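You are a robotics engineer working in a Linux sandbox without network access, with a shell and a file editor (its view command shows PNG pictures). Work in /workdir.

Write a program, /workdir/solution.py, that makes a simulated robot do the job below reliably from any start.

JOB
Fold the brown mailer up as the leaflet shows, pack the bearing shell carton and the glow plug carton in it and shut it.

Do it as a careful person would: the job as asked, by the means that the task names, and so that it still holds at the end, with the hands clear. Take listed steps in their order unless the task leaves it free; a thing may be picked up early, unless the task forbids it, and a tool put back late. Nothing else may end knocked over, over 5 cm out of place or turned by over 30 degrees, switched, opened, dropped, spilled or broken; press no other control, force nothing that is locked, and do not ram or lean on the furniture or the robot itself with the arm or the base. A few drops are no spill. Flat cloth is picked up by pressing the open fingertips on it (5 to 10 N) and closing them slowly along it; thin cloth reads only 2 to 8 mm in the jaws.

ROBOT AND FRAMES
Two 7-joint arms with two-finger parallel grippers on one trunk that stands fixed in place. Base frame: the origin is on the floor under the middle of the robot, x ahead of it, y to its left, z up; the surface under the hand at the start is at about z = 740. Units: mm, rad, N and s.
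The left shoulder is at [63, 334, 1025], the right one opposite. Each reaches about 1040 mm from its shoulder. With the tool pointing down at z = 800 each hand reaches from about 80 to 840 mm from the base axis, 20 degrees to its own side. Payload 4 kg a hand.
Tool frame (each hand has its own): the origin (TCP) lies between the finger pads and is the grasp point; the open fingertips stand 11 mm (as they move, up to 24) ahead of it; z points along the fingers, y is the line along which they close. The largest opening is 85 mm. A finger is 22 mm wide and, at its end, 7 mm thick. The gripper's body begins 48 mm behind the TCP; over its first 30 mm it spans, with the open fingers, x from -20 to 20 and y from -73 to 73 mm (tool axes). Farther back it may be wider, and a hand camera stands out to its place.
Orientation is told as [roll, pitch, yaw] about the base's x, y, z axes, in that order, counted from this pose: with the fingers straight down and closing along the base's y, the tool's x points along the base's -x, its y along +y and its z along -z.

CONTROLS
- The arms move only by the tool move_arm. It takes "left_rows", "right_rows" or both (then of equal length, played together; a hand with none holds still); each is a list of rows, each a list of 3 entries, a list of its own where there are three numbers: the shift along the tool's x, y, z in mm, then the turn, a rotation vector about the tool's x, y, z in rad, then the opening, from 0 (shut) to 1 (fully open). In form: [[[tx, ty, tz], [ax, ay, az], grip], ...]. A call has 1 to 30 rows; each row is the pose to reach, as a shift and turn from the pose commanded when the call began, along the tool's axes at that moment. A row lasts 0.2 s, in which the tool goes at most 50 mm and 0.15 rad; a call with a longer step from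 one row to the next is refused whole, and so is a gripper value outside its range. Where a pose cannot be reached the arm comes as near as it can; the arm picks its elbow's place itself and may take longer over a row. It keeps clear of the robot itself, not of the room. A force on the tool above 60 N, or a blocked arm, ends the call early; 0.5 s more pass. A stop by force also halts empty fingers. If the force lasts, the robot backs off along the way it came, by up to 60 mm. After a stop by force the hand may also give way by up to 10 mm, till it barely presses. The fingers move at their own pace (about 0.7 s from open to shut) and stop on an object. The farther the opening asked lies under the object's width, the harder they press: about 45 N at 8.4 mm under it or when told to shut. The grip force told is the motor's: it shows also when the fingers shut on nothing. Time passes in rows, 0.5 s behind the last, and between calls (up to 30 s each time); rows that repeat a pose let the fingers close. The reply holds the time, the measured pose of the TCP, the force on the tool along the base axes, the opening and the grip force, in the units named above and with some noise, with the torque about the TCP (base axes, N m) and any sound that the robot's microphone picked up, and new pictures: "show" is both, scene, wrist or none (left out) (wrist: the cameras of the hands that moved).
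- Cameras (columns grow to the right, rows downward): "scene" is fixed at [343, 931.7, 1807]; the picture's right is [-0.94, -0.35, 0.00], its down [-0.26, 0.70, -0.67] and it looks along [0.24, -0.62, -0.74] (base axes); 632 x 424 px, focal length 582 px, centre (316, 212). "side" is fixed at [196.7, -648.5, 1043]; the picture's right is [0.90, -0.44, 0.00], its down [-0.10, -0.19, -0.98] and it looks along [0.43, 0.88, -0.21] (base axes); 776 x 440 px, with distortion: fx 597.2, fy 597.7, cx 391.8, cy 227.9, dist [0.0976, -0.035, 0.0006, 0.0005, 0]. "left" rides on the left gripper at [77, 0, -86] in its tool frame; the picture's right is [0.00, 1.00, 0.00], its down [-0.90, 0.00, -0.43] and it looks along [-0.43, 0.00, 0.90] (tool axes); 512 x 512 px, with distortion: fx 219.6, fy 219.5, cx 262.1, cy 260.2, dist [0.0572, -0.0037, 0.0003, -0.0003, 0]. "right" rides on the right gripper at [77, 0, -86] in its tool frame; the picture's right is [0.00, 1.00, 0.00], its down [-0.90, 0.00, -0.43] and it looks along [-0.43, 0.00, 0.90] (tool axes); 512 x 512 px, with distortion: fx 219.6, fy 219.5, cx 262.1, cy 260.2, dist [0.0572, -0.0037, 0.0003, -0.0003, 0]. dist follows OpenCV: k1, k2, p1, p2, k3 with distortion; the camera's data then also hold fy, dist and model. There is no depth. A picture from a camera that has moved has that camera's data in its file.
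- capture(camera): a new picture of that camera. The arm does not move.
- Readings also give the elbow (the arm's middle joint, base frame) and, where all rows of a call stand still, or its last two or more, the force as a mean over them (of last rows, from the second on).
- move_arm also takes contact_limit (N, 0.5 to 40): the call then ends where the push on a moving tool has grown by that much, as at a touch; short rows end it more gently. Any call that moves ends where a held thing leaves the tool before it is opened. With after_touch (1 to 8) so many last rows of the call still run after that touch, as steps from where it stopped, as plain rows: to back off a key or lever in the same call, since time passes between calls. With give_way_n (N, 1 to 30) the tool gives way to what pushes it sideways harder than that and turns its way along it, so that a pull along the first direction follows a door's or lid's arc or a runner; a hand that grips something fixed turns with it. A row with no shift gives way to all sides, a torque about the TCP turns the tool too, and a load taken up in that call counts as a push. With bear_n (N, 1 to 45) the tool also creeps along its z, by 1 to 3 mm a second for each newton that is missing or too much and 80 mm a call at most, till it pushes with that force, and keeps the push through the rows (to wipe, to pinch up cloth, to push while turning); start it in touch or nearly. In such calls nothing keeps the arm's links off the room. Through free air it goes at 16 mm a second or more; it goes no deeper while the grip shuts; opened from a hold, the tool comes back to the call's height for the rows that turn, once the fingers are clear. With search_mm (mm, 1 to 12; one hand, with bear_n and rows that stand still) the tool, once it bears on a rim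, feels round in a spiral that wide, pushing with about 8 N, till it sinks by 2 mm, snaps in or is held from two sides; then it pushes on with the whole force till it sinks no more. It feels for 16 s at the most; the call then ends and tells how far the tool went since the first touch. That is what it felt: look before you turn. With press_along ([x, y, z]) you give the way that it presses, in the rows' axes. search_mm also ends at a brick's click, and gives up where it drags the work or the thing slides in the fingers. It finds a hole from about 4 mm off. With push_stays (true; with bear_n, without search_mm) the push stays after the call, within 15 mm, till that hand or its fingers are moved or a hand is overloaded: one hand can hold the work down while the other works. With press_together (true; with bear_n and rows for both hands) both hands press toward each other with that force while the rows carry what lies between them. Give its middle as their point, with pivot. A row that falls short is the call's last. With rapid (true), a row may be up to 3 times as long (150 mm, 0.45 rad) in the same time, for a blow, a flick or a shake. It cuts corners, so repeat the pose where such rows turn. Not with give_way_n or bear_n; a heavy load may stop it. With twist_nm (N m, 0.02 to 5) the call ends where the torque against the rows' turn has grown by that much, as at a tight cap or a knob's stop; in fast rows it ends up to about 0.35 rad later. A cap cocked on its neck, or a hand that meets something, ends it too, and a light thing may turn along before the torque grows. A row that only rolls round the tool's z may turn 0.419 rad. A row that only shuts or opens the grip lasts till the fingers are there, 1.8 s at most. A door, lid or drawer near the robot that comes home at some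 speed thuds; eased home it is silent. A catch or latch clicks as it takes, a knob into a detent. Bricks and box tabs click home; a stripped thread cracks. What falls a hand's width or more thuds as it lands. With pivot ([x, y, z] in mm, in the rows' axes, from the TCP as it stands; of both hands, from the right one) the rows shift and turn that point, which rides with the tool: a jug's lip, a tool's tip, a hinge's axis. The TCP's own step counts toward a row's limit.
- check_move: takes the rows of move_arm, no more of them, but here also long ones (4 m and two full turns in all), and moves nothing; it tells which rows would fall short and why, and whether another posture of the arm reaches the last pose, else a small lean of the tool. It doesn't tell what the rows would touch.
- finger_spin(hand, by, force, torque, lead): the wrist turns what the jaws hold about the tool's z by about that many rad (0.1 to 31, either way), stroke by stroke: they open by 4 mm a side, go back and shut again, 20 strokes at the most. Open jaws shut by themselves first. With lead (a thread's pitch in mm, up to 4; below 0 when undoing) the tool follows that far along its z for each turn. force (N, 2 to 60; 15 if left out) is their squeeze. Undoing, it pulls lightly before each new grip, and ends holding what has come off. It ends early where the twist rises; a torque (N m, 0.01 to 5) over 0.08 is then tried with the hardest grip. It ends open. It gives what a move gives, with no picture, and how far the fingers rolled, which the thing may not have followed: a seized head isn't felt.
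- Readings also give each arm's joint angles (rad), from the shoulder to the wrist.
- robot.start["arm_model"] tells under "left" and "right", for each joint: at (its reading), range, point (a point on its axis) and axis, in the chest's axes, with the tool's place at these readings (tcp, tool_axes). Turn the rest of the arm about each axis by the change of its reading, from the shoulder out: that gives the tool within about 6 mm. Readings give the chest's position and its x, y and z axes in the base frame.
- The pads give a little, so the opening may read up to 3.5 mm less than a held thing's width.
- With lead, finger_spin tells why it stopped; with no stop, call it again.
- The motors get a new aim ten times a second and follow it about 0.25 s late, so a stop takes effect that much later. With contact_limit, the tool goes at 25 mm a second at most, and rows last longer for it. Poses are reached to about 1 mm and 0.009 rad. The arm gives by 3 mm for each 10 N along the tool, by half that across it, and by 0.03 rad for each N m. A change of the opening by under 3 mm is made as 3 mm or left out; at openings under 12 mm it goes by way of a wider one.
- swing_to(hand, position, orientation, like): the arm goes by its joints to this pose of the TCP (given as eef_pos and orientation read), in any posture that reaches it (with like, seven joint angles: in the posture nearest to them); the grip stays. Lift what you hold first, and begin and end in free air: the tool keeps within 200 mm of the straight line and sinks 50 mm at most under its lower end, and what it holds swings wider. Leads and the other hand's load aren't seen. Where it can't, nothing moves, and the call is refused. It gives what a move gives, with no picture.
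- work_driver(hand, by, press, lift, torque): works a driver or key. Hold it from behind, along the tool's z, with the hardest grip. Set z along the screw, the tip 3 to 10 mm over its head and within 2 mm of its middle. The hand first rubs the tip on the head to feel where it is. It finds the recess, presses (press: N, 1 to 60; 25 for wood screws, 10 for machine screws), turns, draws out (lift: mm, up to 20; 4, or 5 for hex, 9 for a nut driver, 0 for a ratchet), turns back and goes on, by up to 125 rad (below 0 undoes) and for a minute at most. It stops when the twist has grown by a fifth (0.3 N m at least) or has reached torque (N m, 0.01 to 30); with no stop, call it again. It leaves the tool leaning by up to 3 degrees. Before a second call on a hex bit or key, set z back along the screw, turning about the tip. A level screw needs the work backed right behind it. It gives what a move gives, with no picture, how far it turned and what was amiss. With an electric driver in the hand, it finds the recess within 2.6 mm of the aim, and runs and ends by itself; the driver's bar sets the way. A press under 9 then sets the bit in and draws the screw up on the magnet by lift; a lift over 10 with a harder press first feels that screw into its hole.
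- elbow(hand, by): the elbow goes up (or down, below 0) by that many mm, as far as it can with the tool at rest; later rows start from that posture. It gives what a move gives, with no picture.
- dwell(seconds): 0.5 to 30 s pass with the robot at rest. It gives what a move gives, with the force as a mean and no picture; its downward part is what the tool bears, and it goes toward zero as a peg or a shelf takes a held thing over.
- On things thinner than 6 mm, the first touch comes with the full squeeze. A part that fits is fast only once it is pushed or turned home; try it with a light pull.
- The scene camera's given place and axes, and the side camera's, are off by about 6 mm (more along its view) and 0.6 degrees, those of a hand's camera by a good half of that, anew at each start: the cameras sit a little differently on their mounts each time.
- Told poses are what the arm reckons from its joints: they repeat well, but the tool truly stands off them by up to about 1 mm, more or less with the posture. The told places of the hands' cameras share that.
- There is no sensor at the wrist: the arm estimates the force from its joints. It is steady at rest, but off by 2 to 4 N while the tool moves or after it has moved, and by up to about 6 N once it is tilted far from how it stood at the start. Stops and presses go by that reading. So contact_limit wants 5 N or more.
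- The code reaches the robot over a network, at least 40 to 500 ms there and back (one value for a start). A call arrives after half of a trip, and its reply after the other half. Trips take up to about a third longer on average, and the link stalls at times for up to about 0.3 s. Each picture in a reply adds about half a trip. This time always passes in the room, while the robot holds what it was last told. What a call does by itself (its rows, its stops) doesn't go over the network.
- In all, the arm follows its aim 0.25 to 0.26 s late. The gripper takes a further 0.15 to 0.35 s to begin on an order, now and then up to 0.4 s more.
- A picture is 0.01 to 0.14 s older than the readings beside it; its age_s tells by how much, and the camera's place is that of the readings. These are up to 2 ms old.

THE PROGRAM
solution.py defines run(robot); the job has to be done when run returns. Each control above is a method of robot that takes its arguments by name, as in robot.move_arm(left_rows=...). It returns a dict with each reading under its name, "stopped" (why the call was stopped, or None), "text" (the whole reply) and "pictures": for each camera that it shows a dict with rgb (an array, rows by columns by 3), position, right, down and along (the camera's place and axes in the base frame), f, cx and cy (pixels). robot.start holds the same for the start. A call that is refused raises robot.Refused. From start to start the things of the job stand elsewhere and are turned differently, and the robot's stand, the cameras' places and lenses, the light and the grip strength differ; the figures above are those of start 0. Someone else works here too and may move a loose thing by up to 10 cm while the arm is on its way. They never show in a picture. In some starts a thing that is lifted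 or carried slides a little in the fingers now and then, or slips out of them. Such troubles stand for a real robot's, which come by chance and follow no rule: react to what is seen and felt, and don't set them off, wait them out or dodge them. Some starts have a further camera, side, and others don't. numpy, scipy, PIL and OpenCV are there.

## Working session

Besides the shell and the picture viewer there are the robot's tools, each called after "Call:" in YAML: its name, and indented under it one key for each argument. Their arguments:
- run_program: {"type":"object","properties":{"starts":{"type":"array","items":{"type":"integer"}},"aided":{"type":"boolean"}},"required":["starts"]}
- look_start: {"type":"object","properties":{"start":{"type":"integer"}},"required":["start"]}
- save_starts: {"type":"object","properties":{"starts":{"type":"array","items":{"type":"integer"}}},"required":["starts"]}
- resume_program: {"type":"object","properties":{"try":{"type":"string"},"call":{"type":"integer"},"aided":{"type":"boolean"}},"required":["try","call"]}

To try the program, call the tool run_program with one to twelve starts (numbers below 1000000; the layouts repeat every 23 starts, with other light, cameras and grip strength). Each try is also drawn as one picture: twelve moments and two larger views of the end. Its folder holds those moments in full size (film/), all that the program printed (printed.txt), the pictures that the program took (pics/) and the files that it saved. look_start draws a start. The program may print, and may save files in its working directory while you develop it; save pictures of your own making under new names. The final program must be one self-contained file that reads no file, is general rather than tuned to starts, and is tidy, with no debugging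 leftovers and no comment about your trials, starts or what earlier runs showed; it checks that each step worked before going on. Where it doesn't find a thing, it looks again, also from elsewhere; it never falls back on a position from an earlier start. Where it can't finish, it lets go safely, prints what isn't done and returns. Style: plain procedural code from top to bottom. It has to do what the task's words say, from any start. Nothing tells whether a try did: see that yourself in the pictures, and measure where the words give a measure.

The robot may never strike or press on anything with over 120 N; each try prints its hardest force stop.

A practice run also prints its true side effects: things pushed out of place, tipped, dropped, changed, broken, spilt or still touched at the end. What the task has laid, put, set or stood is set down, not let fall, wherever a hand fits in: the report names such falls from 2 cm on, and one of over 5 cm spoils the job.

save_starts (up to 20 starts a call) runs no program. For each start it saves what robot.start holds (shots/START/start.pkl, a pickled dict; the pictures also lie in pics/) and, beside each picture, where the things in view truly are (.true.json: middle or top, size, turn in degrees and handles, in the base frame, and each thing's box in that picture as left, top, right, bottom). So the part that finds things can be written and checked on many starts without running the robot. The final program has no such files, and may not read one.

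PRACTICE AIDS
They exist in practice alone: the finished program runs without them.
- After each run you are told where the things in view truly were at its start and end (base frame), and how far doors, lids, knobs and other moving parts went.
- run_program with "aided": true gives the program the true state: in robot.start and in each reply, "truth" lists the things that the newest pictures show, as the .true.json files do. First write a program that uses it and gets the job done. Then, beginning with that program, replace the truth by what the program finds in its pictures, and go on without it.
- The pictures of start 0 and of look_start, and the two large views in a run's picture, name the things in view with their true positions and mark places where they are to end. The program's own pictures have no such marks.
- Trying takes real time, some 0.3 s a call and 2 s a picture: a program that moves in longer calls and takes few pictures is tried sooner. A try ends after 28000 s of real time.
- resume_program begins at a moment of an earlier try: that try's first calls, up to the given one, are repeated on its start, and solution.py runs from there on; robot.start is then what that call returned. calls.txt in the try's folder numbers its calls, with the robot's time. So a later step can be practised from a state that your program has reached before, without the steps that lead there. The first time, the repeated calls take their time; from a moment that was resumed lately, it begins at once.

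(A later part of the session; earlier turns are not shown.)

```bash
cd /workdir; cat src/e_folds.py
```

```text
# ---------------------------------------------------------------- holding the mailer

def work_place(x, y, yaw):
    """A place for the mailer; it lies farther off than x where the table's edge asks for that."""
    return np.array([max(x, state['ahead']), y, state['table']]), turn(UP, yaw)


def place_for(s, rear=False):
    """Where the hand of side s reaches its half of the mailer and keeps clear of what stands at the table's back."""
    if s > 0:
        return work_place(410, -25, -14)
    return work_place(410, 135, -14) if rear else work_place(460, 80, np.interp(state['ahead'], [380, 470], [-5, 5]))


def flat_place():
    """Where the left hand can lead the lid over from the flat."""
    return work_place(0, 0, np.interp(state['ahead'], [470, 515], [-7, 0]))


def carried(pose, place):
    """The pose of a hand on the mailer once the mailer has been brought to that place."""
    Q = place[1] @ state['mailer'][1].T
    return place[0] + Q @ (pose[0] - state['mailer'][0]), Q @ pose[1]


def front_grasp(s, angle):
    """Fingers of the hand of side s shut on the front wall, which stands at that angle."""
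    wall, depth = slope(180 - angle), 38 if state['packed'] else 30
    return tips(np.array([-64, s * 45, 1.5]) + depth * wall, -(cosd(10) * wall + sind(10) * s * EY), s * EY)


def leaning(pose, degrees):
    """The pose of the holding hand once it has bent the front wall in by that much more."""
    Q, crease = turn(along(EY), degrees), to_base([-64, 0, 1.5])
    return crease + Q @ (pose[0] - crease), Q @ pose[1]


def pinches(hand):
    return 1.2 < gap_of(hand) < 8


def check_pinch(hand, what):
    if not pinches(hand):
        raise Trouble('%s is not between the fingers' % what)


def take_front_wall(s, place):
    hand, angle = HAND[s], state['angles']['front']
    grasp, there = front_grasp(s, angle), carried(front_grasp(s, 88), place)
    above = (*drawn_back(grasp, 65)[:2], 0.5)
    take_posture(hand, [shifted(above, 150 * UP), above, grasp, there, (there[0], there[1] @ turn(EY, 11)),
                        (there[0], turn(place[1] @ EY, -18) @ there[1])])
    move_freely(hand, [shifted(above, 30 * UP)])
    check_place(hand)
    move_freely(hand, [drawn_back(grasp, 50)], 0.5)
    move_freely(hand, [grasp], 0.5, step=10, contact_limit=10)
    set_grip(hand, 0)
    check_pinch(hand, 'the front wall')
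    state['holder'], state['hold'] = s, leaning(grasp, 88 - angle)
    state['angles']['front'] = 88


def let_go(s):
    """Open a hand that pinches card and take it away."""
    hand = HAND[s]
    set_grip(hand, 0.4)
    if state['holder'] == s:
        state['holder'] = 0
    go_to_rest(hand, -70 * pose_of(hand)[1][:, 2], 130 * UP)


def hold_at(s, place):
    """Have the hand of side s hold the mailer by its front wall at that place."""
    if state['holder'] == -s:
        let_go(-s)
        look_at_mailer(s)
    fresh = not state['holder']
    if fresh:
        take_front_wall(s, place)
    for _ in range(3):
        there = carried(state['hold'], place)
        if not fresh and np.linalg.norm(there[0] - state['hold'][0]) < 12 and along(EX) @ place[1][:, 0] > cosd(5):
            return
        insist(HAND[s], [there], step=10, swing=0.04)
        check_pinch(HAND[s], 'the front wall')
        state['mailer'], state['hold'], fresh = place, there, False
        look_at_mailer()
        if np.linalg.norm(front_grasp(s, 88)[0] - there[0]) > 20:
            raise Trouble('the front wall is held at the wrong place')


def hold_to(pose):
    hand = HAND[state['holder']]
    insist(hand, [pose], step=6, swing=0.03)
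    check_pinch(hand, 'the front wall')


def insist(hand, poses, **how):
    """Go on along the poses even where card giving way between the fingers is taken for a lost load."""
    for _ in range(5):
        if not move(hand, poses, loaded=True, **how) or 'left the tool' not in state['last']['stopped']:
            return
        poses = poses[np.argmin([np.linalg.norm(pose[0] - pose_of(hand)[0]) for pose in poses]):]


def press(hand, pose, newtons, drag=(0, 0, 0)):
    """Set the fingertips down and keep pressing; drag is a sideways preload on what they press."""
    move_freely(hand, [shifted(pose, 10 * UP)])
    if not move(hand, [shifted(pose, -8 * UP)], step=5, contact_limit=6):
        raise Trouble('there is nothing under the fingers')
    idle = force_on(hand)
    how = dict(bear_n=newtons + idle[2], push_stays=True, press_along=(pose[1].T @ -UP).tolist())
    play(hand, [pose_of(hand)] * 7, **how)
    for _ in range(3):
        miss = (along(drag) + force_on(hand) - idle) * [1, 1, 0]
        if np.linalg.norm(miss) < 2.5:
            break
        play(hand, [shifted(pose_of(hand), miss * k / 8) for k in (1, 2, 3, 4, 4)], **how)


# ---------------------------------------------------------------- walls and ears

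def on_base(s):
    return tips([36, s * 10, 3], [-sind(10), 0, -cosd(10)], EX, 1.0, (11, 0))


def before_front_wall(s, X, z, lean=0.0, aside=0.0):
    """Shut fingers with their flat side toward the lid; they may lean back, and aside to their own side."""
    return tips([X, s * 25, z], [sind(lean), -s * sind(aside), -cosd(lean)], -slope(lean), 0, (-11, 0))


def front_sweep(s, aside):
    """The fingers' way from behind the half-raised front wall to where it is bent far in."""
    poses = [before_front_wall(s, -100, 56, 0, aside / 2), before_front_wall(s, -80, 56, 0, aside)]
    for angle in (90, *np.linspace(100, 143, 6)):
        X, _, z = [-64, 0, 1.5] + np.interp(angle, [90, 100], [50, 45]) * slope(180 - angle) + 1.5 * slope(270 - angle)
        poses.append(before_front_wall(s, X, z, min(20, angle / 2 - 40), aside))
    return poses


def lift_front_edge(s, angle):
    """Push against the cut edge of the front wall, toward its crease, and take the edge up by friction."""
    hand, start = HAND[s], before_front_wall(s, -72 - 68 * cosd(angle), 0)
    move_freely(hand, [shifted(start, 10 * UP)])
    move(hand, [shifted(start, -8 * UP)], step=5, contact_limit=6)
    push = 20 - force_on(hand) @ along(EX)
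    if not move(hand, [shifted(pose_of(hand), along([16, 0, 0.5]))], step=3, contact_limit=7):
        raise Trouble('the front edge was not met')
    R = start[1]
    play(hand, [pose_of(hand)] * 4, bear_n=push, press_along=(R.T @ along(slope(-angle))).tolist())
    for low in np.arange(angle, 50, 10):
        p = pose_of(hand)[0] - 68 * along(slope(180 - low))
        arc = np.linspace(low, low + 10, 8 if low == angle else 4)[1:]
        play(hand, [(p + 68 * along(slope(180 - a)), R) for a in arc],
             bear_n=push, press_along=(R.T @ along(slope(-low - 10))).tolist())


def fold_front_wall():
    """One hand pins the base; the other lifts the wall and bends it so far that it springs back upright."""
    def pinning(s):
        return [shifted(on_base(s), [-50, 0, 110]), shifted(on_base(s), 40 * UP), on_base(s)]

    def lifting(s, aside):
        start = before_front_wall(s, -72 - 68 * cosd(angle), 0)
        return [shifted(start, 160 * UP), start, *front_sweep(s, aside)]

    def leeway(way):
        pin = rank_postures(HAND[-way[0]], pinning(way[0]))[0]
        return min(pin[0], rank_postures(HAND[way[0]], lifting(*way), pin[2])[0][0])

    angle = max(0, state['angles']['front'])
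    s, aside = max(((-1, 0), (1, 0), (-1, 18), (1, 18)), key=leeway)
    hand, other = HAND[s], HAND[-s]
    take_posture(other, pinning(s))
    move_freely(other, pinning(s)[1:2])
    press(other, on_base(s), 40, -11 * EX)
    take_posture(hand, lifting(s, aside))
    check_place(hand)
    state['expected'] = {'front': 83}
    if angle < 55:
        lift_front_edge(s, angle)
    else:
        move_freely(hand, [before_front_wall(s, -125, 56)])
    sweep = front_sweep(s, aside)
    move_freely(hand, sweep, step=8)
    wait(6)
    move(hand, [*sweep[-2:2:-1], before_front_wall(s, -100, 50, 0, aside)], step=10)
    go_to_rest(hand, 150 * UP)
    go_to_rest(other, 25 * UP, [-20, 0, 100])
    look_at_mailer()


def wing_grasp(back, lid, bend=25.0, sink=0.0):
    """Left fingers shut on the left wing, with back wall and lid at these slopes and the wing bent in."""
    wing = cosd(bend) * EY + sind(bend) * slope(lid + 90)
    point = np.array([64, 92, 1.5 - sink]) + 68 * slope(back) + 62 * slope(lid) + 12 * wing
    return tips(point, -(sind(10) * slope(lid) + cosd(10) * wing), slope(lid))


def leading_over(back, lid=None):
    if lid is None:
        lid = np.interp(back, [0, 30, 90, 110], [0, 42, 105, 114]) + max(0, back - 140) * 0.3
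    return wing_grasp(back, lid, np.interp(back, [45, 100], [25, 0]), np.interp(back, [100, 145], [0, 7]))


def fold_back_wall():
    """The right hand tips the blank up, the left takes the lid by its wing and leads the wall over."""
    hold_at(-1, flat_place())
    back, lid = state['angles']['back'], lid_slope()
    tip = np.interp(68 * sind(back) + 62 * sind(lid), [10, 45], [11, 0])
    hold = leaning(state['hold'], -2)
    hold_to(tipped(hold, 1, tip))
    grasp = tipped(leading_over(back, lid), 1, tip, 125)
    beside = (*shifted(grasp, along([5, 60, 20]))[:2], 0.6)
    slopes = np.linspace(max(30, back + 10), 154, 31)
    take_posture('left', [shifted(beside, along([-40, 0, 100])), beside, grasp, *map(leading_over, slopes[::3])])
    move_freely('left', [beside])
    state['expected'] = {'back': 77, 'lid': 1, ('wing', 1): -4, ('back ear', 1): -12, ('back ear', -1): -12}
    move_freely('left', [grasp], 0.6, step=12)
    set_grip('left', 0)
    check_pinch('left', 'the wing')
    parts = np.linspace(0, 1, 16)[1:]
    play_hands({'right': [tipped(hold, 1, tip * (1 - k)) for k in parts],
                'left': [tipped(leading_over(back + (slopes[0] - back) * k, lid + (slopes[0] + 12 - lid) * k),
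                                1, tip * (1 - k), 125) for k in parts]}, loaded=True)
    play_hands({'right': [leaning(hold, np.interp(back, [90, 125], [0, -16])) for back in slopes[1:]],
                'left': [leading_over(back) for back in slopes[1:]]}, loaded=True)
    check_pinch('left', 'the wing')
    wait(6)
    move('left', [wing_grasp(125, 112, 0), wing_grasp(100, 112, -12), wing_grasp(86, 112, -22)],
         loaded=True, step=8, swing=0.06)
    wait(3)
    move('left', [wing_grasp(86, 86, -4)], loaded=True, step=8, swing=0.06)
    hold_to(state['hold'])
    let_go(1)
    look_at_mailer()


def behind_ear(end, s, angle):
    """Shut fingers against the outside of an ear that is bent that far; end is 1 at the back and -1 at the front."""
    ear = np.array([-end * sind(angle), s * cosd(angle), 0])
    outward = np.array([end * cosd(angle), s * sind(angle), 0])
    fingers = -unit([np.interp(angle, [60, 140], [0, -0.36]) if end > 0 else 0.1, s * 0.62, 0.76])
    half = 1.5 + np.abs(outward @ axes(fingers, s * EY)) @ [11, 7, 0]
    return tips(np.array([end * 64, s * 99.5, 24]) + 46 * ear + half * outward, fingers, s * EY)


def fold_ear(end, s):
    """Sweep an ear well past its place and hold it there, so that it springs back to about square."""
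    hand = HAND[s]
    hold_at(-s, place_for(s, rear=end > 0))
    start = shifted(behind_ear(end, s, 0), along([end * 38, 0, 0]))
    sweep = [behind_ear(end, s, angle) for angle in np.linspace(0, 152 if end > 0 else 146, 12)]
    take_posture(hand, [shifted(start, along([0, s * 100, 130])), start, *sweep])
    state['expected'] = {(EAR[end], s): 83}
    move_freely(hand, [start])
    move_freely(hand, sweep, step=12)
    wait(5)
    move(hand, [behind_ear(end, s, angle) for angle in (125, 100, 80)], step=20)
    go_to_rest(hand, along([0, s * 30, 10]), along([0, s * 90, 120]))
    look_at_mailer()


# ---------------------------------------------------------------- side walls

def on_side(s, Y, z, lean, gap, skin):
    return finger([-10, s * Y, z], [0, -s * sind(lean), -cosd(lean)], -EX, -s * EY, gap, skin)


def rolling_over(s, bend):
    """The inner finger on the inner wall, which is bent that far from upright; the other backs the outer wall."""
    r, top = np.interp(bend, [35, 70, 90, 125, 180], [48, 36, 36, 46, 43]), min(0.75 * bend, 70)
    Y = 103 - 7 * sind(top) - r * sind(bend) + 1.5 * cosd(bend)
    z = 69.5 + 7 * cosd(top) + r * cosd(bend) + 1.5 * sind(bend)
    lean, skin = np.interp(bend, [70, 160], [30, 0]), np.interp(bend, [50, 70], [7, 0])
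    gap = (104.5 + np.interp(bend, [55, 110, 160], [14, 3, 0.5]) - Y) / cosd(lean) - skin
    return on_side(s, Y, z, lean, np.interp(bend, [35, 55], [55, gap]), skin)


def astride_side(s, z):
    """Fingers on both faces of a side wall, slanted so that the palm can reach its top."""
    return tips([20 + min(0, z - 14) / 6, s * 99.5, z], [sind(28), 0, -cosd(28)], -EX, 0.15)


def roll_side(s):
    """Hook a finger under the tipped-up side, raise it and roll it over the ears."""
    hand = HAND[s]
    hook = tipped(on_side(s, 225, -26, 55, 0, 7), s, 10)
    beside = shifted(hook, along([0, s * 45, 10]))
    rising = [on_side(s, 103 + 122 * cosd(a), 1.5 + 122 * sind(a), np.interp(a, [20, 90], [45, 30]),
                      np.interp(a, [30, 85], [0, 55]), 7) for a in np.linspace(24, 102, 27)]
    rolling = [rolling_over(s, bend) for bend in np.linspace(35, 176, 40)]
    take_posture(hand, [shifted(beside, 150 * UP), beside, hook, *rising[::3], *rolling[::3], astride_side(s, 12)])
    hold_to(tipped(state['hold'], s, 10))
    move_freely(hand, [beside])
    move_freely(hand, [hook, rising[0]], step=11)
    hold_to(state['hold'])
    for part in (rising + rolling[:13], rolling[13:26], rolling[26:]):
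        insist(hand, part)
    if gap_of(hand) > 16:
        move(hand, [shifted(rolling[-1], 8 * UP)], loaded=True, step=3)


def fold_side(s):
    """Roll a side wall over and press on its top till both of its tabs have clicked into the base."""
    hand, wall = HAND[s], [(name, s) for name in ('outer', 'top', 'inner')]
    hold_at(-s, place_for(s))
    rolled = sum(state['angles'][name] for name in wall) > 240
    state.update(clicks=0, expected={'back': 88, **dict.fromkeys(wall, 90)})
    if rolled:
        over = [(*astride_side(s, z)[:2], 0.55) for z in (200, 90, 40)]
        take_posture(hand, [*over, astride_side(s, 12)])
        move_freely(hand, over[1:], step=15)
    else:
        roll_side(s)
    insist(hand, [astride_side(s, 26)], step=5, swing=0.04)
    for _ in range(6):
        clicked = state['clicks'] >= 2
        insist(hand, [astride_side(s, -3)], step=2.5)
        if not clicked:
            set_grip(hand, 0)
            wait(1)
            set_grip(hand, 0.15)
        wait(2)
        insist(hand, [astride_side(s, 20)], step=5)
        if clicked:
            break
    set_grip(hand, 0.3)
    go_to_rest(hand, 75 * UP, along([0, s * 60, 110]))
    state['angles'].update({(ear, s): 90 for ear in EAR.values()})
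    look_at_mailer()
    if stands(wall[0], 82) and sum(state['angles'][name] for name in wall) > 250 and (state['clicks'] >= 2 or rolled):
        state['angles'].update(dict.fromkeys(wall, 90))
        state['locked'].append(s)


# ---------------------------------------------------------------- the lid

def on_lid(lid, out):
    """The point that far out on the lid's centre line when the lid has that slope."""
    return np.array([64, 0, 1.5]) + 68 * slope(state['angles']['back']) + out * slope(lid)


def lid_slope():
    return state['angles']['back'] + state['angles']['lid']


def flap_grasp(s, angle):
    flap = slope(lid_slope() + angle)
    return tips(on_lid(lid_slope(), 123) + 26 * flap + s * 60 * EY, -(cosd(25) * s * EY + sind(25) * flap), flap)


def crease_flap(s):
    """Take the tuck flap by its side edge and bend it in."""
    hand = HAND[s]
    hold_at(-s, place_for(s))
    bending = [flap_grasp(s, angle) for angle in np.linspace(state['angles']['flap'], 102, 8)]
    beside = (*drawn_back(bending[0], 70)[:2], 0.7)
    take_posture(hand, [shifted(beside, 80 * UP), beside, *bending])
    move_freely(hand, [beside])
    move_freely(hand, bending[:1], 0.7, step=15)
    set_grip(hand, 0)
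    check_pinch(hand, 'the flap')
    state['expected'] = {'flap': 58}
    insist(hand, bending, step=10)
    wait(4)
    move(hand, [flap_grasp(s, 80), flap_grasp(s, 60)], loaded=True, step=10)
    let_go(s)
    look_at_mailer()


def on_wing(s, lid, angle):
    """The front finger on the outside of a wing that is bent that far; the other comes to lie behind the lid."""
    lid += np.interp(angle, [-20, 10, 50, 90], [0, 12, 10, 0])
    inward = slope(lid + 90)
    out, off = 42 * sind(angle) - 1.5 * cosd(angle), 42 * cosd(angle) + 1.5 * sind(angle)
    skin = np.interp(angle, [80, 100], [7, 0])
    gap = np.interp(angle, [20, 80, 105, 140], [20, 50, out + 14, out + 1.5])
    point = on_lid(lid, 55) + s * (91.5 + off + 4.6 * np.interp(angle, [60, 100], [0, 1])) * EY + out * inward
    return finger(point, -(cosd(25) * s * EY + sind(25) * slope(lid)), slope(lid), inward, gap, skin)


def fold_wing(s):
    """Roll a wing over with the open fingers and pinch it toward the lid, so that it springs back to square."""
    hand = HAND[s]
    hold_at(-s, place_for(s, rear=True))
    lid = lid_slope()
    start = shifted(on_wing(s, lid, -20), along([12, 0, 0]))
    rolling = [on_wing(s, lid, angle) for angle in np.linspace(-20, 160, 37)]
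    take_posture(hand, [shifted(start, along([0, s * 70, 100])), shifted(start, along([0, s * 40, 0])), *rolling[::6]])
    state['expected'] = {('wing', s): 93}
    move_freely(hand, [shifted(start, along([0, s * 40, 0])), start], step=20)
    move_freely(hand, rolling[:1], step=8)
    insist(hand, rolling[1:])
    wait(6)
    move(hand, [on_wing(s, lid, angle) for angle in (140, 120, 105, 90)], loaded=True, step=10)
    go_to_rest(hand, along([0, s * 50, 25]), along([0, s * 30, 120]))
    look_at_mailer()


def on_side_wall(s):
    """Two fingertips on the outer edge of a side wall, clear of the lid's way."""
    return tips([0, s * 104.5, 71], [0, -s * sind(20), -cosd(20)], s * EY, 1.0, (-4, 0))


def on_flap(s, lid, flap, down):
    """The front finger on the tuck flap, at most that far down it; the other finger bears on the lid."""
    down = min(down, (50 * sind(lid - 15) - 2) / sind(flap))
    point = on_lid(lid, 123) + down * slope(lid + flap) + 1.5 * slope(lid + flap - 90) - s * 10 * EY
    return finger(point, -slope(105), s * EY, -EX, 50)


def on_shut_lid(s, z):
    """The rear finger on the lid at that height, the other in front of the front wall."""
    return finger([-24, -s * 10, z], -slope(105), s * EY, EX, 50)


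def shut_lid(s):
    """One hand holds the mailer down; the other leads the lid by its flap, tucks the flap in and presses."""
    hand, other = HAND[s], HAND[-s]
    if state['holder'] or moved_by(place_for(s)) > 40:
        hold_at(-s, place_for(s))
        let_go(-s)
        look_at_mailer(-s)
    pin = on_side_wall(-s)
    take_posture(other, [shifted(pin, along([0, -s * 40, 200])), shifted(pin, along([0, -s * 15, 40])), pin])
    move_freely(other, [shifted(pin, along([0, -s * 20, 70]))])
    check_place(other)
    press(other, pin, 30)
    look_at_mailer(s)
    if np.linalg.norm(on_side_wall(-s)[0] - pose_of(other)[0]) > 14:
        raise Trouble('the side wall is not under the fingers')
    lid, bent = lid_slope(), state['angles']['flap']
    stages = [*(lid + max(4, 144 - lid) * np.array([0, 0.4, 0.8, 1])), max(153, lid + 5), max(160, lid + 6)]
    leading = [on_flap(s, a, np.interp(a, stages, [bent, bent + 20, 102, 125, 125, 114]), 33 + (a - lid) / 2)
               for a in np.linspace(lid, stages[-1], 36)]
    take_posture(hand, [shifted(leading[0], 100 * UP), *leading[::7], on_shut_lid(s, 65)])
    state['expected'] = {'lid': 180 - state['angles']['back'], 'flap': 90}
    move_freely(hand, [shifted(leading[0], 20 * UP)])
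    move_freely(hand, leading[:1], step=6)
    insist(hand, [*leading, on_shut_lid(s, 94)], step=7)
    insist(hand, [on_shut_lid(s, 65)], step=3, contact_limit=25)
    wait(4)
    move(hand, [shifted(pose_of(hand), 30 * UP)], step=10)
    go_to_rest(hand, 100 * UP)
    go_to_rest(other, 25 * UP, along([0, -s * 40, 100]))
    look_at_mailer(s)
```

```bash
cd /workdir; cat src/c_vision.py src/d_looks.py
```

```text
# ---------------------------------------------------------------- pictures

def colour_logs(rgb):
    logs = np.log(rgb + 4)
    return logs[..., 0] - logs[..., 1], logs[..., 1] - logs[..., 2]


def white_balance(picture):
    """Gains that take a camera's colour cast out, judged by the green of the table."""
    colours = np.stack(colour_logs(cv2.blur(picture['rgb'].astype(np.float32), (5, 5))[:300:2, ::2]), -1).reshape(-1, 2)
    table = np.array(TABLE_COLOUR)
    for radius in (0.11, 0.08, 0.06, 0.05, 0.04):
        near = np.linalg.norm(colours - table, axis=1) < radius
        table = np.median(colours[near], 0) if near.any() else table
    red, blue = TABLE_COLOUR - table
    return np.exp([red, 0, -blue]).astype(np.float32)


def ramp(value, zero, one):
    return np.clip((value - zero) / (one - zero), 0, 1)


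def prepare(picture, hand):
    """A picture with maps of what is card, table and carton in it."""
    if hand + ' gains' not in state:
        state[hand + ' gains'] = white_balance(picture)
    rgb = cv2.GaussianBlur(picture['rgb'].astype(np.float32), (0, 0), 0.9) * state[hand + ' gains']
    red, yellow = colour_logs(rgb)
    lit = ramp(rgb.max(2), 18, 40)
    card = ramp(red + yellow, 0.27, 0.4) * ramp(red, 0.02, 0.1) * ramp(yellow, 0.85, 0.7) * ramp(red - yellow, 0.2, 0.05) * lit
    table = ramp(red, -0.02, -0.06) * ramp(yellow, -0.02, 0.05) * lit
    return dict(picture, hand=hand, card=card, table=table, likely=card - table - 0.3 * (1 - card) * lit,
                signals=np.dstack([card, rgb @ np.float32([2, -1, -1]), rgb.mean(2) + 10]),
                blue=ramp(yellow, -0.12, -0.3) * lit, yellow=ramp(yellow, 0.62, 0.9) * ramp(red, 0.5, 0.4) * lit)


def camera_of(picture, mount=None):
    """Place and axes (rows) of the camera, corrected for how it sits on its mount."""
    mount = state[picture['hand'] + ' mount'] if mount is None else mount
    R = np.array([picture['right'], picture['down'], picture['along']])
    return picture['position'] + mount[:3] @ R, Rotation.from_rotvec(np.radians(mount[3:])).as_matrix() @ R


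def project(picture, points, mount=None):
    """Pixels of points in the base frame; what is behind the camera or far aside lands outside of the picture."""
    position, R = camera_of(picture, mount)
    local = (points - position) @ R.T
    x, y = (np.clip(local[..., k] / np.maximum(local[..., 2], 1), -2, 2) for k in (0, 1))
    k1, k2, p1, p2, k3 = picture.get('dist', np.zeros(5))
    r = x * x + y * y
    radial = 1 + r * (k1 + r * (k2 + r * k3))
    return np.stack([picture['cx'] + picture['f'] * (x * radial + 2 * p1 * x * y + p2 * (r + 2 * x * x)),
                     picture['cy'] + picture.get('fy', picture['f']) * (y * radial + 2 * p2 * x * y + p1 * (r + 2 * y * y))], -1)


def sample(image, pixels):
    """The image's values at pixels, given as rows of points; zero outside of it."""
    return cv2.remap(image, pixels.astype(np.float32), None, cv2.INTER_LINEAR)


# ---------------------------------------------------------------- seeing the mailer

def blank_map():
    """For each millimetre of the flat blank, the number of its panel, counted from 1."""
    numbers = np.zeros((520, 480), np.uint8)
    for number, panel in enumerate(PANELS.values(), 1):
        cv2.fillPoly(numbers, [np.int32((np.array(panel[3]) + MAP_ORIGIN) * 2)], number, shift=1)
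    return numbers


def panel_at(flat):
    column, row = (np.clip(flat[..., k] + MAP_ORIGIN[k] + 0.5, 0, BLANK.shape[1 - k] - 1).astype(int) for k in (0, 1))
    return BLANK[row, column]


def edge_table():
    """Short pieces of all cut edges and creases: panel numbers, flat middles and flat spans."""
    parents, pieces = [False] + [panel[0] for panel in PANELS.values()], []
    for number, (name, panel) in enumerate(PANELS.items()):
        outline = np.array(panel[3], float)
        for a, b in zip(outline, np.roll(outline, -1, 0)):
            n = round(np.linalg.norm(b - a) / 9)
            across = 1.5 * unit(b - a)[::-1] * [1, -1]
            for middle in (a + (b - a) * (k + 0.5) / n for k in range(n)):
                if name not in (parents[panel_at(middle + across)], parents[panel_at(middle - across)]):
                    pieces.append((number, [*middle, 1.5], [*(b - a) / n, 0]))
    return [np.array(column) for column in zip(*pieces)]


BLANK = blank_map()
EDGE_PANEL, EDGE_MIDDLE, EDGE_SPAN = edge_table()


def placed_panels(frame, angles):
    """Rotations and shifts that take the panels of the flat blank to their places in the base frame."""
    R, t = map(np.array, zip(*list(fold(angles).values())[1:]))
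    return frame[1] @ R, t @ frame[1].T + frame[0]


def on_panels(panels, numbers, flat):
    return np.einsum('nij,nj->ni', panels[0][numbers], flat) + panels[1][numbers]


def first_hit(panels, origin, targets):
    """For rays from origin through targets, the first panel met and how far it is (1 is at the target)."""
    start, ways = np.einsum('pji,pj->pi', panels[0], origin - panels[1]), (targets - origin) @ panels[0]
    far = (1.5 - start[:, None, 2]) / (ways[..., 2] + 1e-9)
    hit = panel_at(start[:, None, :2] + far[..., None] * ways[..., :2]) == np.arange(1, len(start) + 1)[:, None]
    far = np.where(hit & (far > 0), far, np.inf)
    return far.argmin(0), far.min(0)


def visible_edges(picture, panels):
    """The edge pieces that the picture should show, with normals that point to their far side."""
    origin = camera_of(picture)[0]
    middle = on_panels(panels, EDGE_PANEL, EDGE_MIDDLE)
    span, face = np.einsum('nij,nj->ni', panels[0][EDGE_PANEL], EDGE_SPAN), panels[0][EDGE_PANEL, :, 2]
    distance = np.linalg.norm(middle - origin, axis=1)
    across = np.cross(span, middle - origin)
    across /= np.linalg.norm(across, axis=1, keepdims=True)
    aside = across * (1.5 + 1.5 * distance[:, None] / picture['f'])
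    panel, far = (part.reshape(3, -1) for part in first_hit(panels, origin, np.vstack([middle, middle + aside, middle - aside])))
    far = np.minimum(far * distance, 5000) - distance
    way = np.where(far[1] > far[2], 1, -1)[:, None]
    facing = np.abs((face * (middle - origin)).sum(1)) / distance
    outline = far[1:].max(0) > 3000
    step = outline | (np.abs(far[1] - far[2]) * facing > 12)
    bent = np.abs((panels[0][panel[1], :, 2] * panels[0][panel[2], :, 2]).sum(1)) < 0.9
    flat = EDGE_MIDDLE + 1.5 * UP * way * step[:, None] * np.sign((face * across).sum(1, keepdims=True))
    middle = on_panels(panels, EDGE_PANEL, flat)
    pixels, ends, beside = project(picture, np.array([middle, middle + span, middle + way * across]))
    length = np.linalg.norm(ends - pixels, axis=1) + 1e-6
    normal = (ends - pixels)[:, ::-1] * [1, -1] / length[:, None]
    normal *= np.sign(((beside - pixels) * normal).sum(1, keepdims=True))
    shown = ((far[0] > -5) & (far[1:].min(0) < 3000) & (step | bent)
             & (pixels.min(1) > 6) & (pixels.max(1) < len(picture['rgb']) - 6))
    return dict(panel=EDGE_PANEL[shown], flat=flat[shown], pixels=pixels[shown], normal=normal[shown],
                length=np.minimum(length[shown], 12), outline=outline[shown])


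def edge_strength(picture, edges, offsets):
    """How strongly the picture shows each edge piece at these offsets along its normal; about 1 is a clear edge."""
    def signals(shift):
        pixels = edges['pixels'][:, None] + edges['normal'][:, None] * (offsets[:, None] + shift)
        lengthwise = (edges['normal'][:, ::-1] * [1, -1] * edges['length'][:, None] / 3)[:, None]
        return np.moveaxis(sum(sample(picture['signals'], pixels + k * lengthwise) for k in (-1, 0, 1)) / 3, -1, 0)

    inner, near, far, outer = signals(-3), signals(-1.2), signals(1.2), signals(3)
    bright = np.maximum(near[2], far[2]) + 1
    return np.where(edges['outline'][:, None], inner[0] * (1 - 0.7 * outer[0]) * (near[1] - far[1]) / bright / 0.25,
                    np.maximum(inner[0], outer[0]) * np.abs(near[2] - far[2]) / bright / 0.2)


def silhouette(picture, panels):
    mask = np.zeros(picture['card'].shape, np.uint8)
    corners = project(picture, on_panels(panels, CORNER_PANEL, CORNERS))
    for number in range(len(PANELS)):
        cv2.fillPoly(mask, [np.int32(corners[CORNER_PANEL == number] * 8)], 1, shift=3)
    return mask


def agreement(picture, frame, angles):
    """How well a folded blank explains the picture: edges that are there, and card where it should be."""
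    panels = placed_panels(frame, angles)
    edges = visible_edges(picture, panels)
    covered = float(picture['likely'][silhouette(picture, panels) > 0].sum())
    if not len(edges['pixels']):
        return covered / 8
    strength = np.clip(edge_strength(picture, edges, np.array([-1.0, 0, 1])).max(1), 0, 1)
    return covered / 8 + (strength - np.where(edges['outline'], 0.35, 0.15)) @ edges['length']


def match_edges(picture, panels, reach):
    """The visible edge pieces, each with the pixel where the picture shows it and a weight."""
    edges = visible_edges(picture, panels)
    if not len(edges['pixels']):
        return dict(edges, found=edges['pixels'], weight=edges['length'], strength=edges['length'])
    offsets = np.linspace(-reach, reach, 6 * reach + 1)
    strength = edge_strength(picture, edges, offsets)
    best = (strength * (1 - 0.3 * (offsets / reach) ** 2)).argmax(1)
    peak = np.clip(strength[np.arange(len(best)), best], 0, 1)
    return dict(edges, found=edges['pixels'] + edges['normal'] * offsets[best, None], strength=peak,
                weight=ramp(peak, 0.3, 0.8) * np.sqrt(edges['length'] / 5) * np.where(edges['outline'], 1, 0.6))


def edge_misses(picture, edges, panels, mount=None):
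    pixels = project(picture, on_panels(panels, edges['panel'], edges['flat']), mount)
    return ((pixels - edges['found']) * edges['normal']).sum(1) * edges['weight']


def soft(misses):
    """Residuals whose squares grow only slowly for outliers."""
    return np.sign(misses) * np.sqrt(np.log1p(misses ** 2))


def moved(frame, x, y, yaw):
    return frame[0] + [x, y, 0], turn(UP, yaw) @ frame[1]


def moved_by(frame):
    """How far the corners of the base lie from where they were believed to be."""
    return np.linalg.norm(frame[0] - state['mailer'][0]) + 120 * np.linalg.norm(frame[1][:, 0] - along(EX))


def refine(picture, frame, angles, loose):
    """Fit the place, and each hinge within about the degrees that loose allows it, to the edges."""
    def model(v):
        return moved(frame, *v[:3]), {**angles, **{name: angles[name] + by for name, by in zip(loose, v[3:])}}

    v, leeway = np.zeros(3 + len(loose)), np.array([15, 15, 8, *loose.values()])
    for reach in (7, 4, 2):
        edges = match_edges(picture, placed_panels(*model(v)), reach)
        v = least_squares(lambda v: np.hstack([soft(edge_misses(picture, edges, placed_panels(*model(v))) * 3 / reach),
                                               2 * v / leeway]), v, max_nfev=6).x
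    return model(v)


def support(picture, frame, angles):
    """The share of the outline that is seen where it should be, and the share of the inside that is bare table."""
    panels = placed_panels(frame, angles)
    edges, inside = match_edges(picture, panels, 2), cv2.erode(silhouette(picture, panels), np.ones((5, 5))) > 0
    length = edges['length'] * edges['outline']
    return (edges['strength'] > 0.5) @ length / (length.sum() + 30), picture['table'][inside].sum() / (inside.sum() + 1)


def rough_places(pictures, angles, frames, count):
    """Of many frames, the few distinct ones that lay the most card on card."""
    panels = placed_panels((np.zeros(3), np.eye(3)), angles)
    spots = on_panels(panels, EDGE_PANEL[::5], 0.88 * EDGE_MIDDLE[::5] + 0.12 * PANEL_MIDDLE[EDGE_PANEL[::5]])
    points = np.array([spots @ R.T + p for p, R in frames])
    rating = sum(sample(cv2.blur(picture['likely'], (7, 7)), project(picture, points)).sum(1) for picture in pictures)
    best = []
    for _ in range(count):
        best.append(frames[rating.argmax()])
        rating[np.linalg.norm(points - points[rating.argmax()], axis=2).mean(1) < 25] = -np.inf
    return best


def frames_round(frame, mm, mm_step, degrees, degree_step):
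    shifts = np.arange(-mm, mm + 1, mm_step)
    turns = [turn(UP, yaw) @ frame[1] for yaw in np.arange(-degrees, degrees + 1, degree_step)]
    return [(frame[0] + [x, y, 0], R) for x in shifts for y in shifts for R in turns]


def scan_hinges(picture, frame, angles, names):
    """Try each of these hinges through its range and keep a new angle where the picture clearly speaks for it."""
    angles = dict(angles)
    for name in names:
        tries = np.r_[angles[name], np.arange(-28, 125, 4)]
        rating = np.array([agreement(picture, frame, {**angles, name: angle}) for angle in tries])
        angles[name] = tries[(rating - np.minimum(2 * np.abs(tries - angles[name]), 60)).argmax()]
    return angles


def calibrate(pictures):
    """From several views of the flat blank: its place, and how each camera sits on its mount."""
    frame, angles, v = state['mailer'], state['angles'], np.zeros(15)
    leeway = np.array([50, 50, 20] + [3, 3, 8, 0.35, 0.35, 0.35] * 2)

    def mount(v, hand):
        return v[3:9] if hand == 'left' else v[9:]

    def misses(v):
        panels = placed_panels(moved(frame, *v[:3]), angles)
        return np.hstack([soft(edge_misses(picture, edges, panels, mount(v, picture['hand'])) * 4 / reach)
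                          for picture, edges in zip(pictures, found)] + [2 * v / leeway])

    for reach in (12, 8, 4, 2, 2):
        found = [match_edges(picture, placed_panels(state['mailer'], angles), reach) for picture in pictures]
        v = least_squares(misses, v, x_scale=leeway, max_nfev=12).x
        state.update({hand + ' mount': mount(v, hand) for hand in SIDE}, mailer=moved(frame, *v[:3]))


def is_seen(picture, frame, angles):
    outline, bare = support(picture, frame, angles)
    return outline > 0.5 and bare < 0.03


def loose_hinges():
    """By how many degrees the hinges may have changed since the last look."""
    return {**{name: 4 for name in ('front', 'back', 'lid', 'flap') if state['angles'][name] > 8 or name == 'lid'},
            **{name: 15 for name in state['expected']}}


def fit_mailer(picture):
    """Place and folds that suit the picture best: moved or not, and with the last folds made, half made or not made."""
    def rated(frame, angles, bonus):
        frame, angles = refine(picture, frame, angles, loose_hinges())
        return agreement(picture, frame, angles) + bonus + 60 * (moved_by(frame) < 8), frame, angles, bonus

    old, fits = state['angles'], []
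    for part in (1, 0.5, 0) if state['expected'] else (1,):
        angles = {**old, **{name: old[name] + part * (new - old[name]) for name, new in state['expected'].items()}}
        frames = [state['mailer'], *rough_places([picture], angles, frames_round(state['mailer'], 120, 20, 40, 10), 3)]
        frames = [rough_places([picture], angles, frames_round(frame, 18, 6, 6, 3), 1)[0] for frame in frames]
        fits += [rated(frame, angles, 60 * (part == 1)) for frame in (state['mailer'], *frames)]
    for mm in (20, 8):
        _, frame, angles, bonus = max(fits, key=lambda fit: fit[0])
        fits += [rated(moved(frame, x, y, 0), angles, bonus) for x, y in ((mm, 0), (-mm, 0), (0, mm), (0, -mm))]
    _, frame, angles, _ = max(fits, key=lambda fit: fit[0])
    return refine(picture, frame, scan_hinges(picture, frame, angles, state['expected']), loose_hinges())


# ---------------------------------------------------------------- seeing the table and the cartons

PLAN = np.stack(np.meshgrid(np.arange(100, 1000, 2.0), np.arange(-800, 800, 2.0)), -1)


def from_above(picture, what, z):
    """One of the picture's maps, laid onto a plan of the level at that height."""
    return sample(picture[what], project(picture, np.dstack([PLAN, np.full(PLAN.shape[:2], z)])))


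def carton_tops(picture, colour, size):
    """Patches of that colour that may be the top of such a box, each with how much speaks against it."""
    top = (from_above(picture, colour, state['table'] + size[2]) > 0.5).astype(np.uint8)
    for outline in cv2.findContours(cv2.morphologyEx(top, cv2.MORPH_CLOSE, np.ones((5, 5))),
                                    cv2.RETR_EXTERNAL, cv2.CHAIN_APPROX_NONE)[0]:
        points = PLAN[outline[:, 0, 1], outline[:, 0, 0]].astype(np.float32)
        centre, sides, yaw = cv2.minAreaRect(points)
        if cv2.contourArea(points) > 0.65 * sides[0] * sides[1]:
            yaw += 90 * (sides[1] > sides[0])
            ways = turn(UP, yaw)[:2, :2]
            sight = np.array([*centre, state['table']]) - camera_of(picture)[0]
            walls = sight[:2] @ ways * size[2] / -sight[2]          # how wide its walls show beside the top
            excess = np.sort(sides)[::-1] + 2 - size[:2]
            shown = np.clip(excess, 0, np.abs(walls))
            yield (np.abs((excess - shown) / [25, 12]).max() + 0.3 * np.linalg.norm(walls) / size[2],
                   dict(centre=centre + ways @ (shown * np.sign(walls) / 2), yaw=yaw, size=size))


def find_carton(pictures, name):
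    """Centre, turn and size of a carton that lies flat or stands on its edge; None if it is not seen."""
    length, width, height = CARTONS[name]['size']
    tops = [(doubt + unlikely, carton) for picture in pictures
            for size, unlikely in (((length, width, height), 0), ((length, height, width), 0.4))
            for doubt, carton in carton_tops(picture, CARTONS[name]['colour'], size)]
    return min([(1, None), *tops], key=lambda top: top[0])[1]


# ---------------------------------------------------------------- looking

def view(target, fingers, camera, distance):
    """An open hand that has the target in the middle of what its camera sees past the fingers."""
    R = axes(fingers, camera)
    return target - R @ [35, 0, distance], R, 1.0


def take_picture(hand):
    wait(0.5)
    return prepare(state['robot'].capture(camera=hand)['pictures'][hand], hand)


def picture_from(s, pose):
    take_posture(HAND[s], [pose])
    picture = take_picture(HAND[s])
    go_to_rest(HAND[s])
    return picture


def overview(s, x=470, y=230):
    return picture_from(s, view(np.array([x, s * y, state['table']]), -UP, s * EY, 420))


def side_view(s, way):
    """A view of the mailer from side s; further ways look from other places."""
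    ahead, aside, distance = ((0.1, 0.7, 320), (0.3, 0.35, 360), (-0.1, 0.3, 420))[way]
    return picture_from(s, view(to_base([10, 0, 70]), along([ahead, -s * aside, -1]), along(s * EY), distance))


def free_side():
    return -state['holder'] if state['holder'] else 1 if to_base([-400, 0, 0])[1] < 0 else -1


def look_at_mailer(s=0):
    """Measure the mailer's place and folds. Look again where it has moved, and from elsewhere where it is not seen."""
    s, misses = s or free_side(), 0
    for _ in range(6):
        picture = side_view(s, misses % 3)
        frame, angles = fit_mailer(picture)
        if not is_seen(picture, frame, angles):
            misses += 1
            s = -s if misses == 3 and not state['holder'] else s
        elif moved_by(frame) > 40:
            state['mailer'] = frame
        else:
            state.update(mailer=frame, angles=angles, expected={})
            return
    raise Trouble('the mailer cannot be made out')


def check_place(hand):
    """A last look from where the hand is, to see that the mailer still lies where it did."""
    picture = take_picture(hand)
    frame, angles = fit_mailer(picture)
    if moved_by(frame) > 16 or support(picture, frame, angles)[1] > 0.1:
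        raise Trouble('the mailer has been moved')


def see_carton(name, pictures):
    carton = find_carton(pictures, name)
    state[name] = carton or dict(state[name], astray=True)
    return carton


def look_for_carton(name):
    """Look from above at the place where the carton was last, then over both halves of the table."""
    x, y = state[name]['centre']
    s = 1 if y > 0 else -1
    for place in ((s, min(x, 600), abs(y)), (s, 470, 230), (-s, 470, 230), (s, 560, 420), (-s, 560, 420)):
        if see_carton(name, [overview(*place)]):
            return
    raise Trouble('the %s cannot be found' % name)


# ---------------------------------------------------------------- the survey

def bare_table(pictures):
    return np.max([from_above(picture, 'table', state['table']) for picture in pictures], 0) > 0.5


def free_spot(bare, wanted):
    """The spot nearest to the wanted one that has bare table all round it."""
    room = 2 * cv2.distanceTransform(cv2.medianBlur(bare.astype(np.uint8), 5), cv2.DIST_L2, 3)
    cost = np.linalg.norm((PLAN - wanted) * [1, 2], axis=2) + 10 * np.maximum(0, 85 - room)
    return PLAN.reshape(-1, 2)[cost.argmin()]


def feel_table(s, spot):
    hand, R = HAND[s], axes(-UP, s * EY)
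    touch = np.array([*spot, state['table'] + reach_of_tips(0)]), R, 0.0
    take_posture(hand, [shifted(touch, 200 * UP), touch])
    move_freely(hand, [shifted(touch, 50 * UP)])
    if not move(hand, [shifted(touch, -50 * UP)], step=5, contact_limit=8):
        raise Trouble('the table was not felt')
    state['table'] = pose_of(hand)[0][2] - reach_of_tips(0)
    go_to_rest(hand, 30 * UP, 150 * UP)


def survey():
    """Find the table's edge and height, room to work, the blank and the cartons; calibrate the cameras on the blank."""
    state.update({hand + ' mount': np.zeros(6) for hand in SIDE})
    pictures = [overview(1), overview(-1)]
    bare = bare_table(pictures)
    edge = PLAN[0, (bare.mean(0) > 0.4 * bare.mean(0).max()).argmax(), 0]
    state['ahead'] = np.interp(edge, [210, 310, 360, 460], [360, 420, 430, 515])
    feel_table(-1, free_spot(bare, [edge + 120, -400]))
    state['mailer'] = np.array([520, 80, state['table']]), np.eye(3)
    for search in ((300, 30, 180, 10), (24, 6, 8, 2)):
        state['mailer'] = rough_places(pictures, state['angles'], frames_round(state['mailer'], *search), 1)[0]
    for s in (1, -1):
        pictures += [picture_from(s, view(to_base([60, 0, 0]), fingers, camera, 360))
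                     for fingers, camera in (([0.1, -s * 0.7, -1], s * EY), ([0.45, -s * 0.1, -1], -EX))]
    calibrate(pictures)
    if not all(is_seen(picture, state['mailer'], state['angles']) for picture in pictures):
        raise Trouble('the blank cannot be made out')
    bare = bare_table(pictures)
    for name in CARTONS:
        state[name] = dict(centre=np.array([edge + 150, 450 * np.sign(CARTONS[name]['Y'])]))
        if not see_carton(name, pictures):
            look_for_carton(name)
        bare |= np.linalg.norm(PLAN - state[name]['centre'], axis=2) < 75
    state['spots'] = {s: free_spot(bare, [np.clip(480, edge + 100, edge + 150), 15 + s * 475]) for s in (1, -1)}
    state['surveyed'] = True
```

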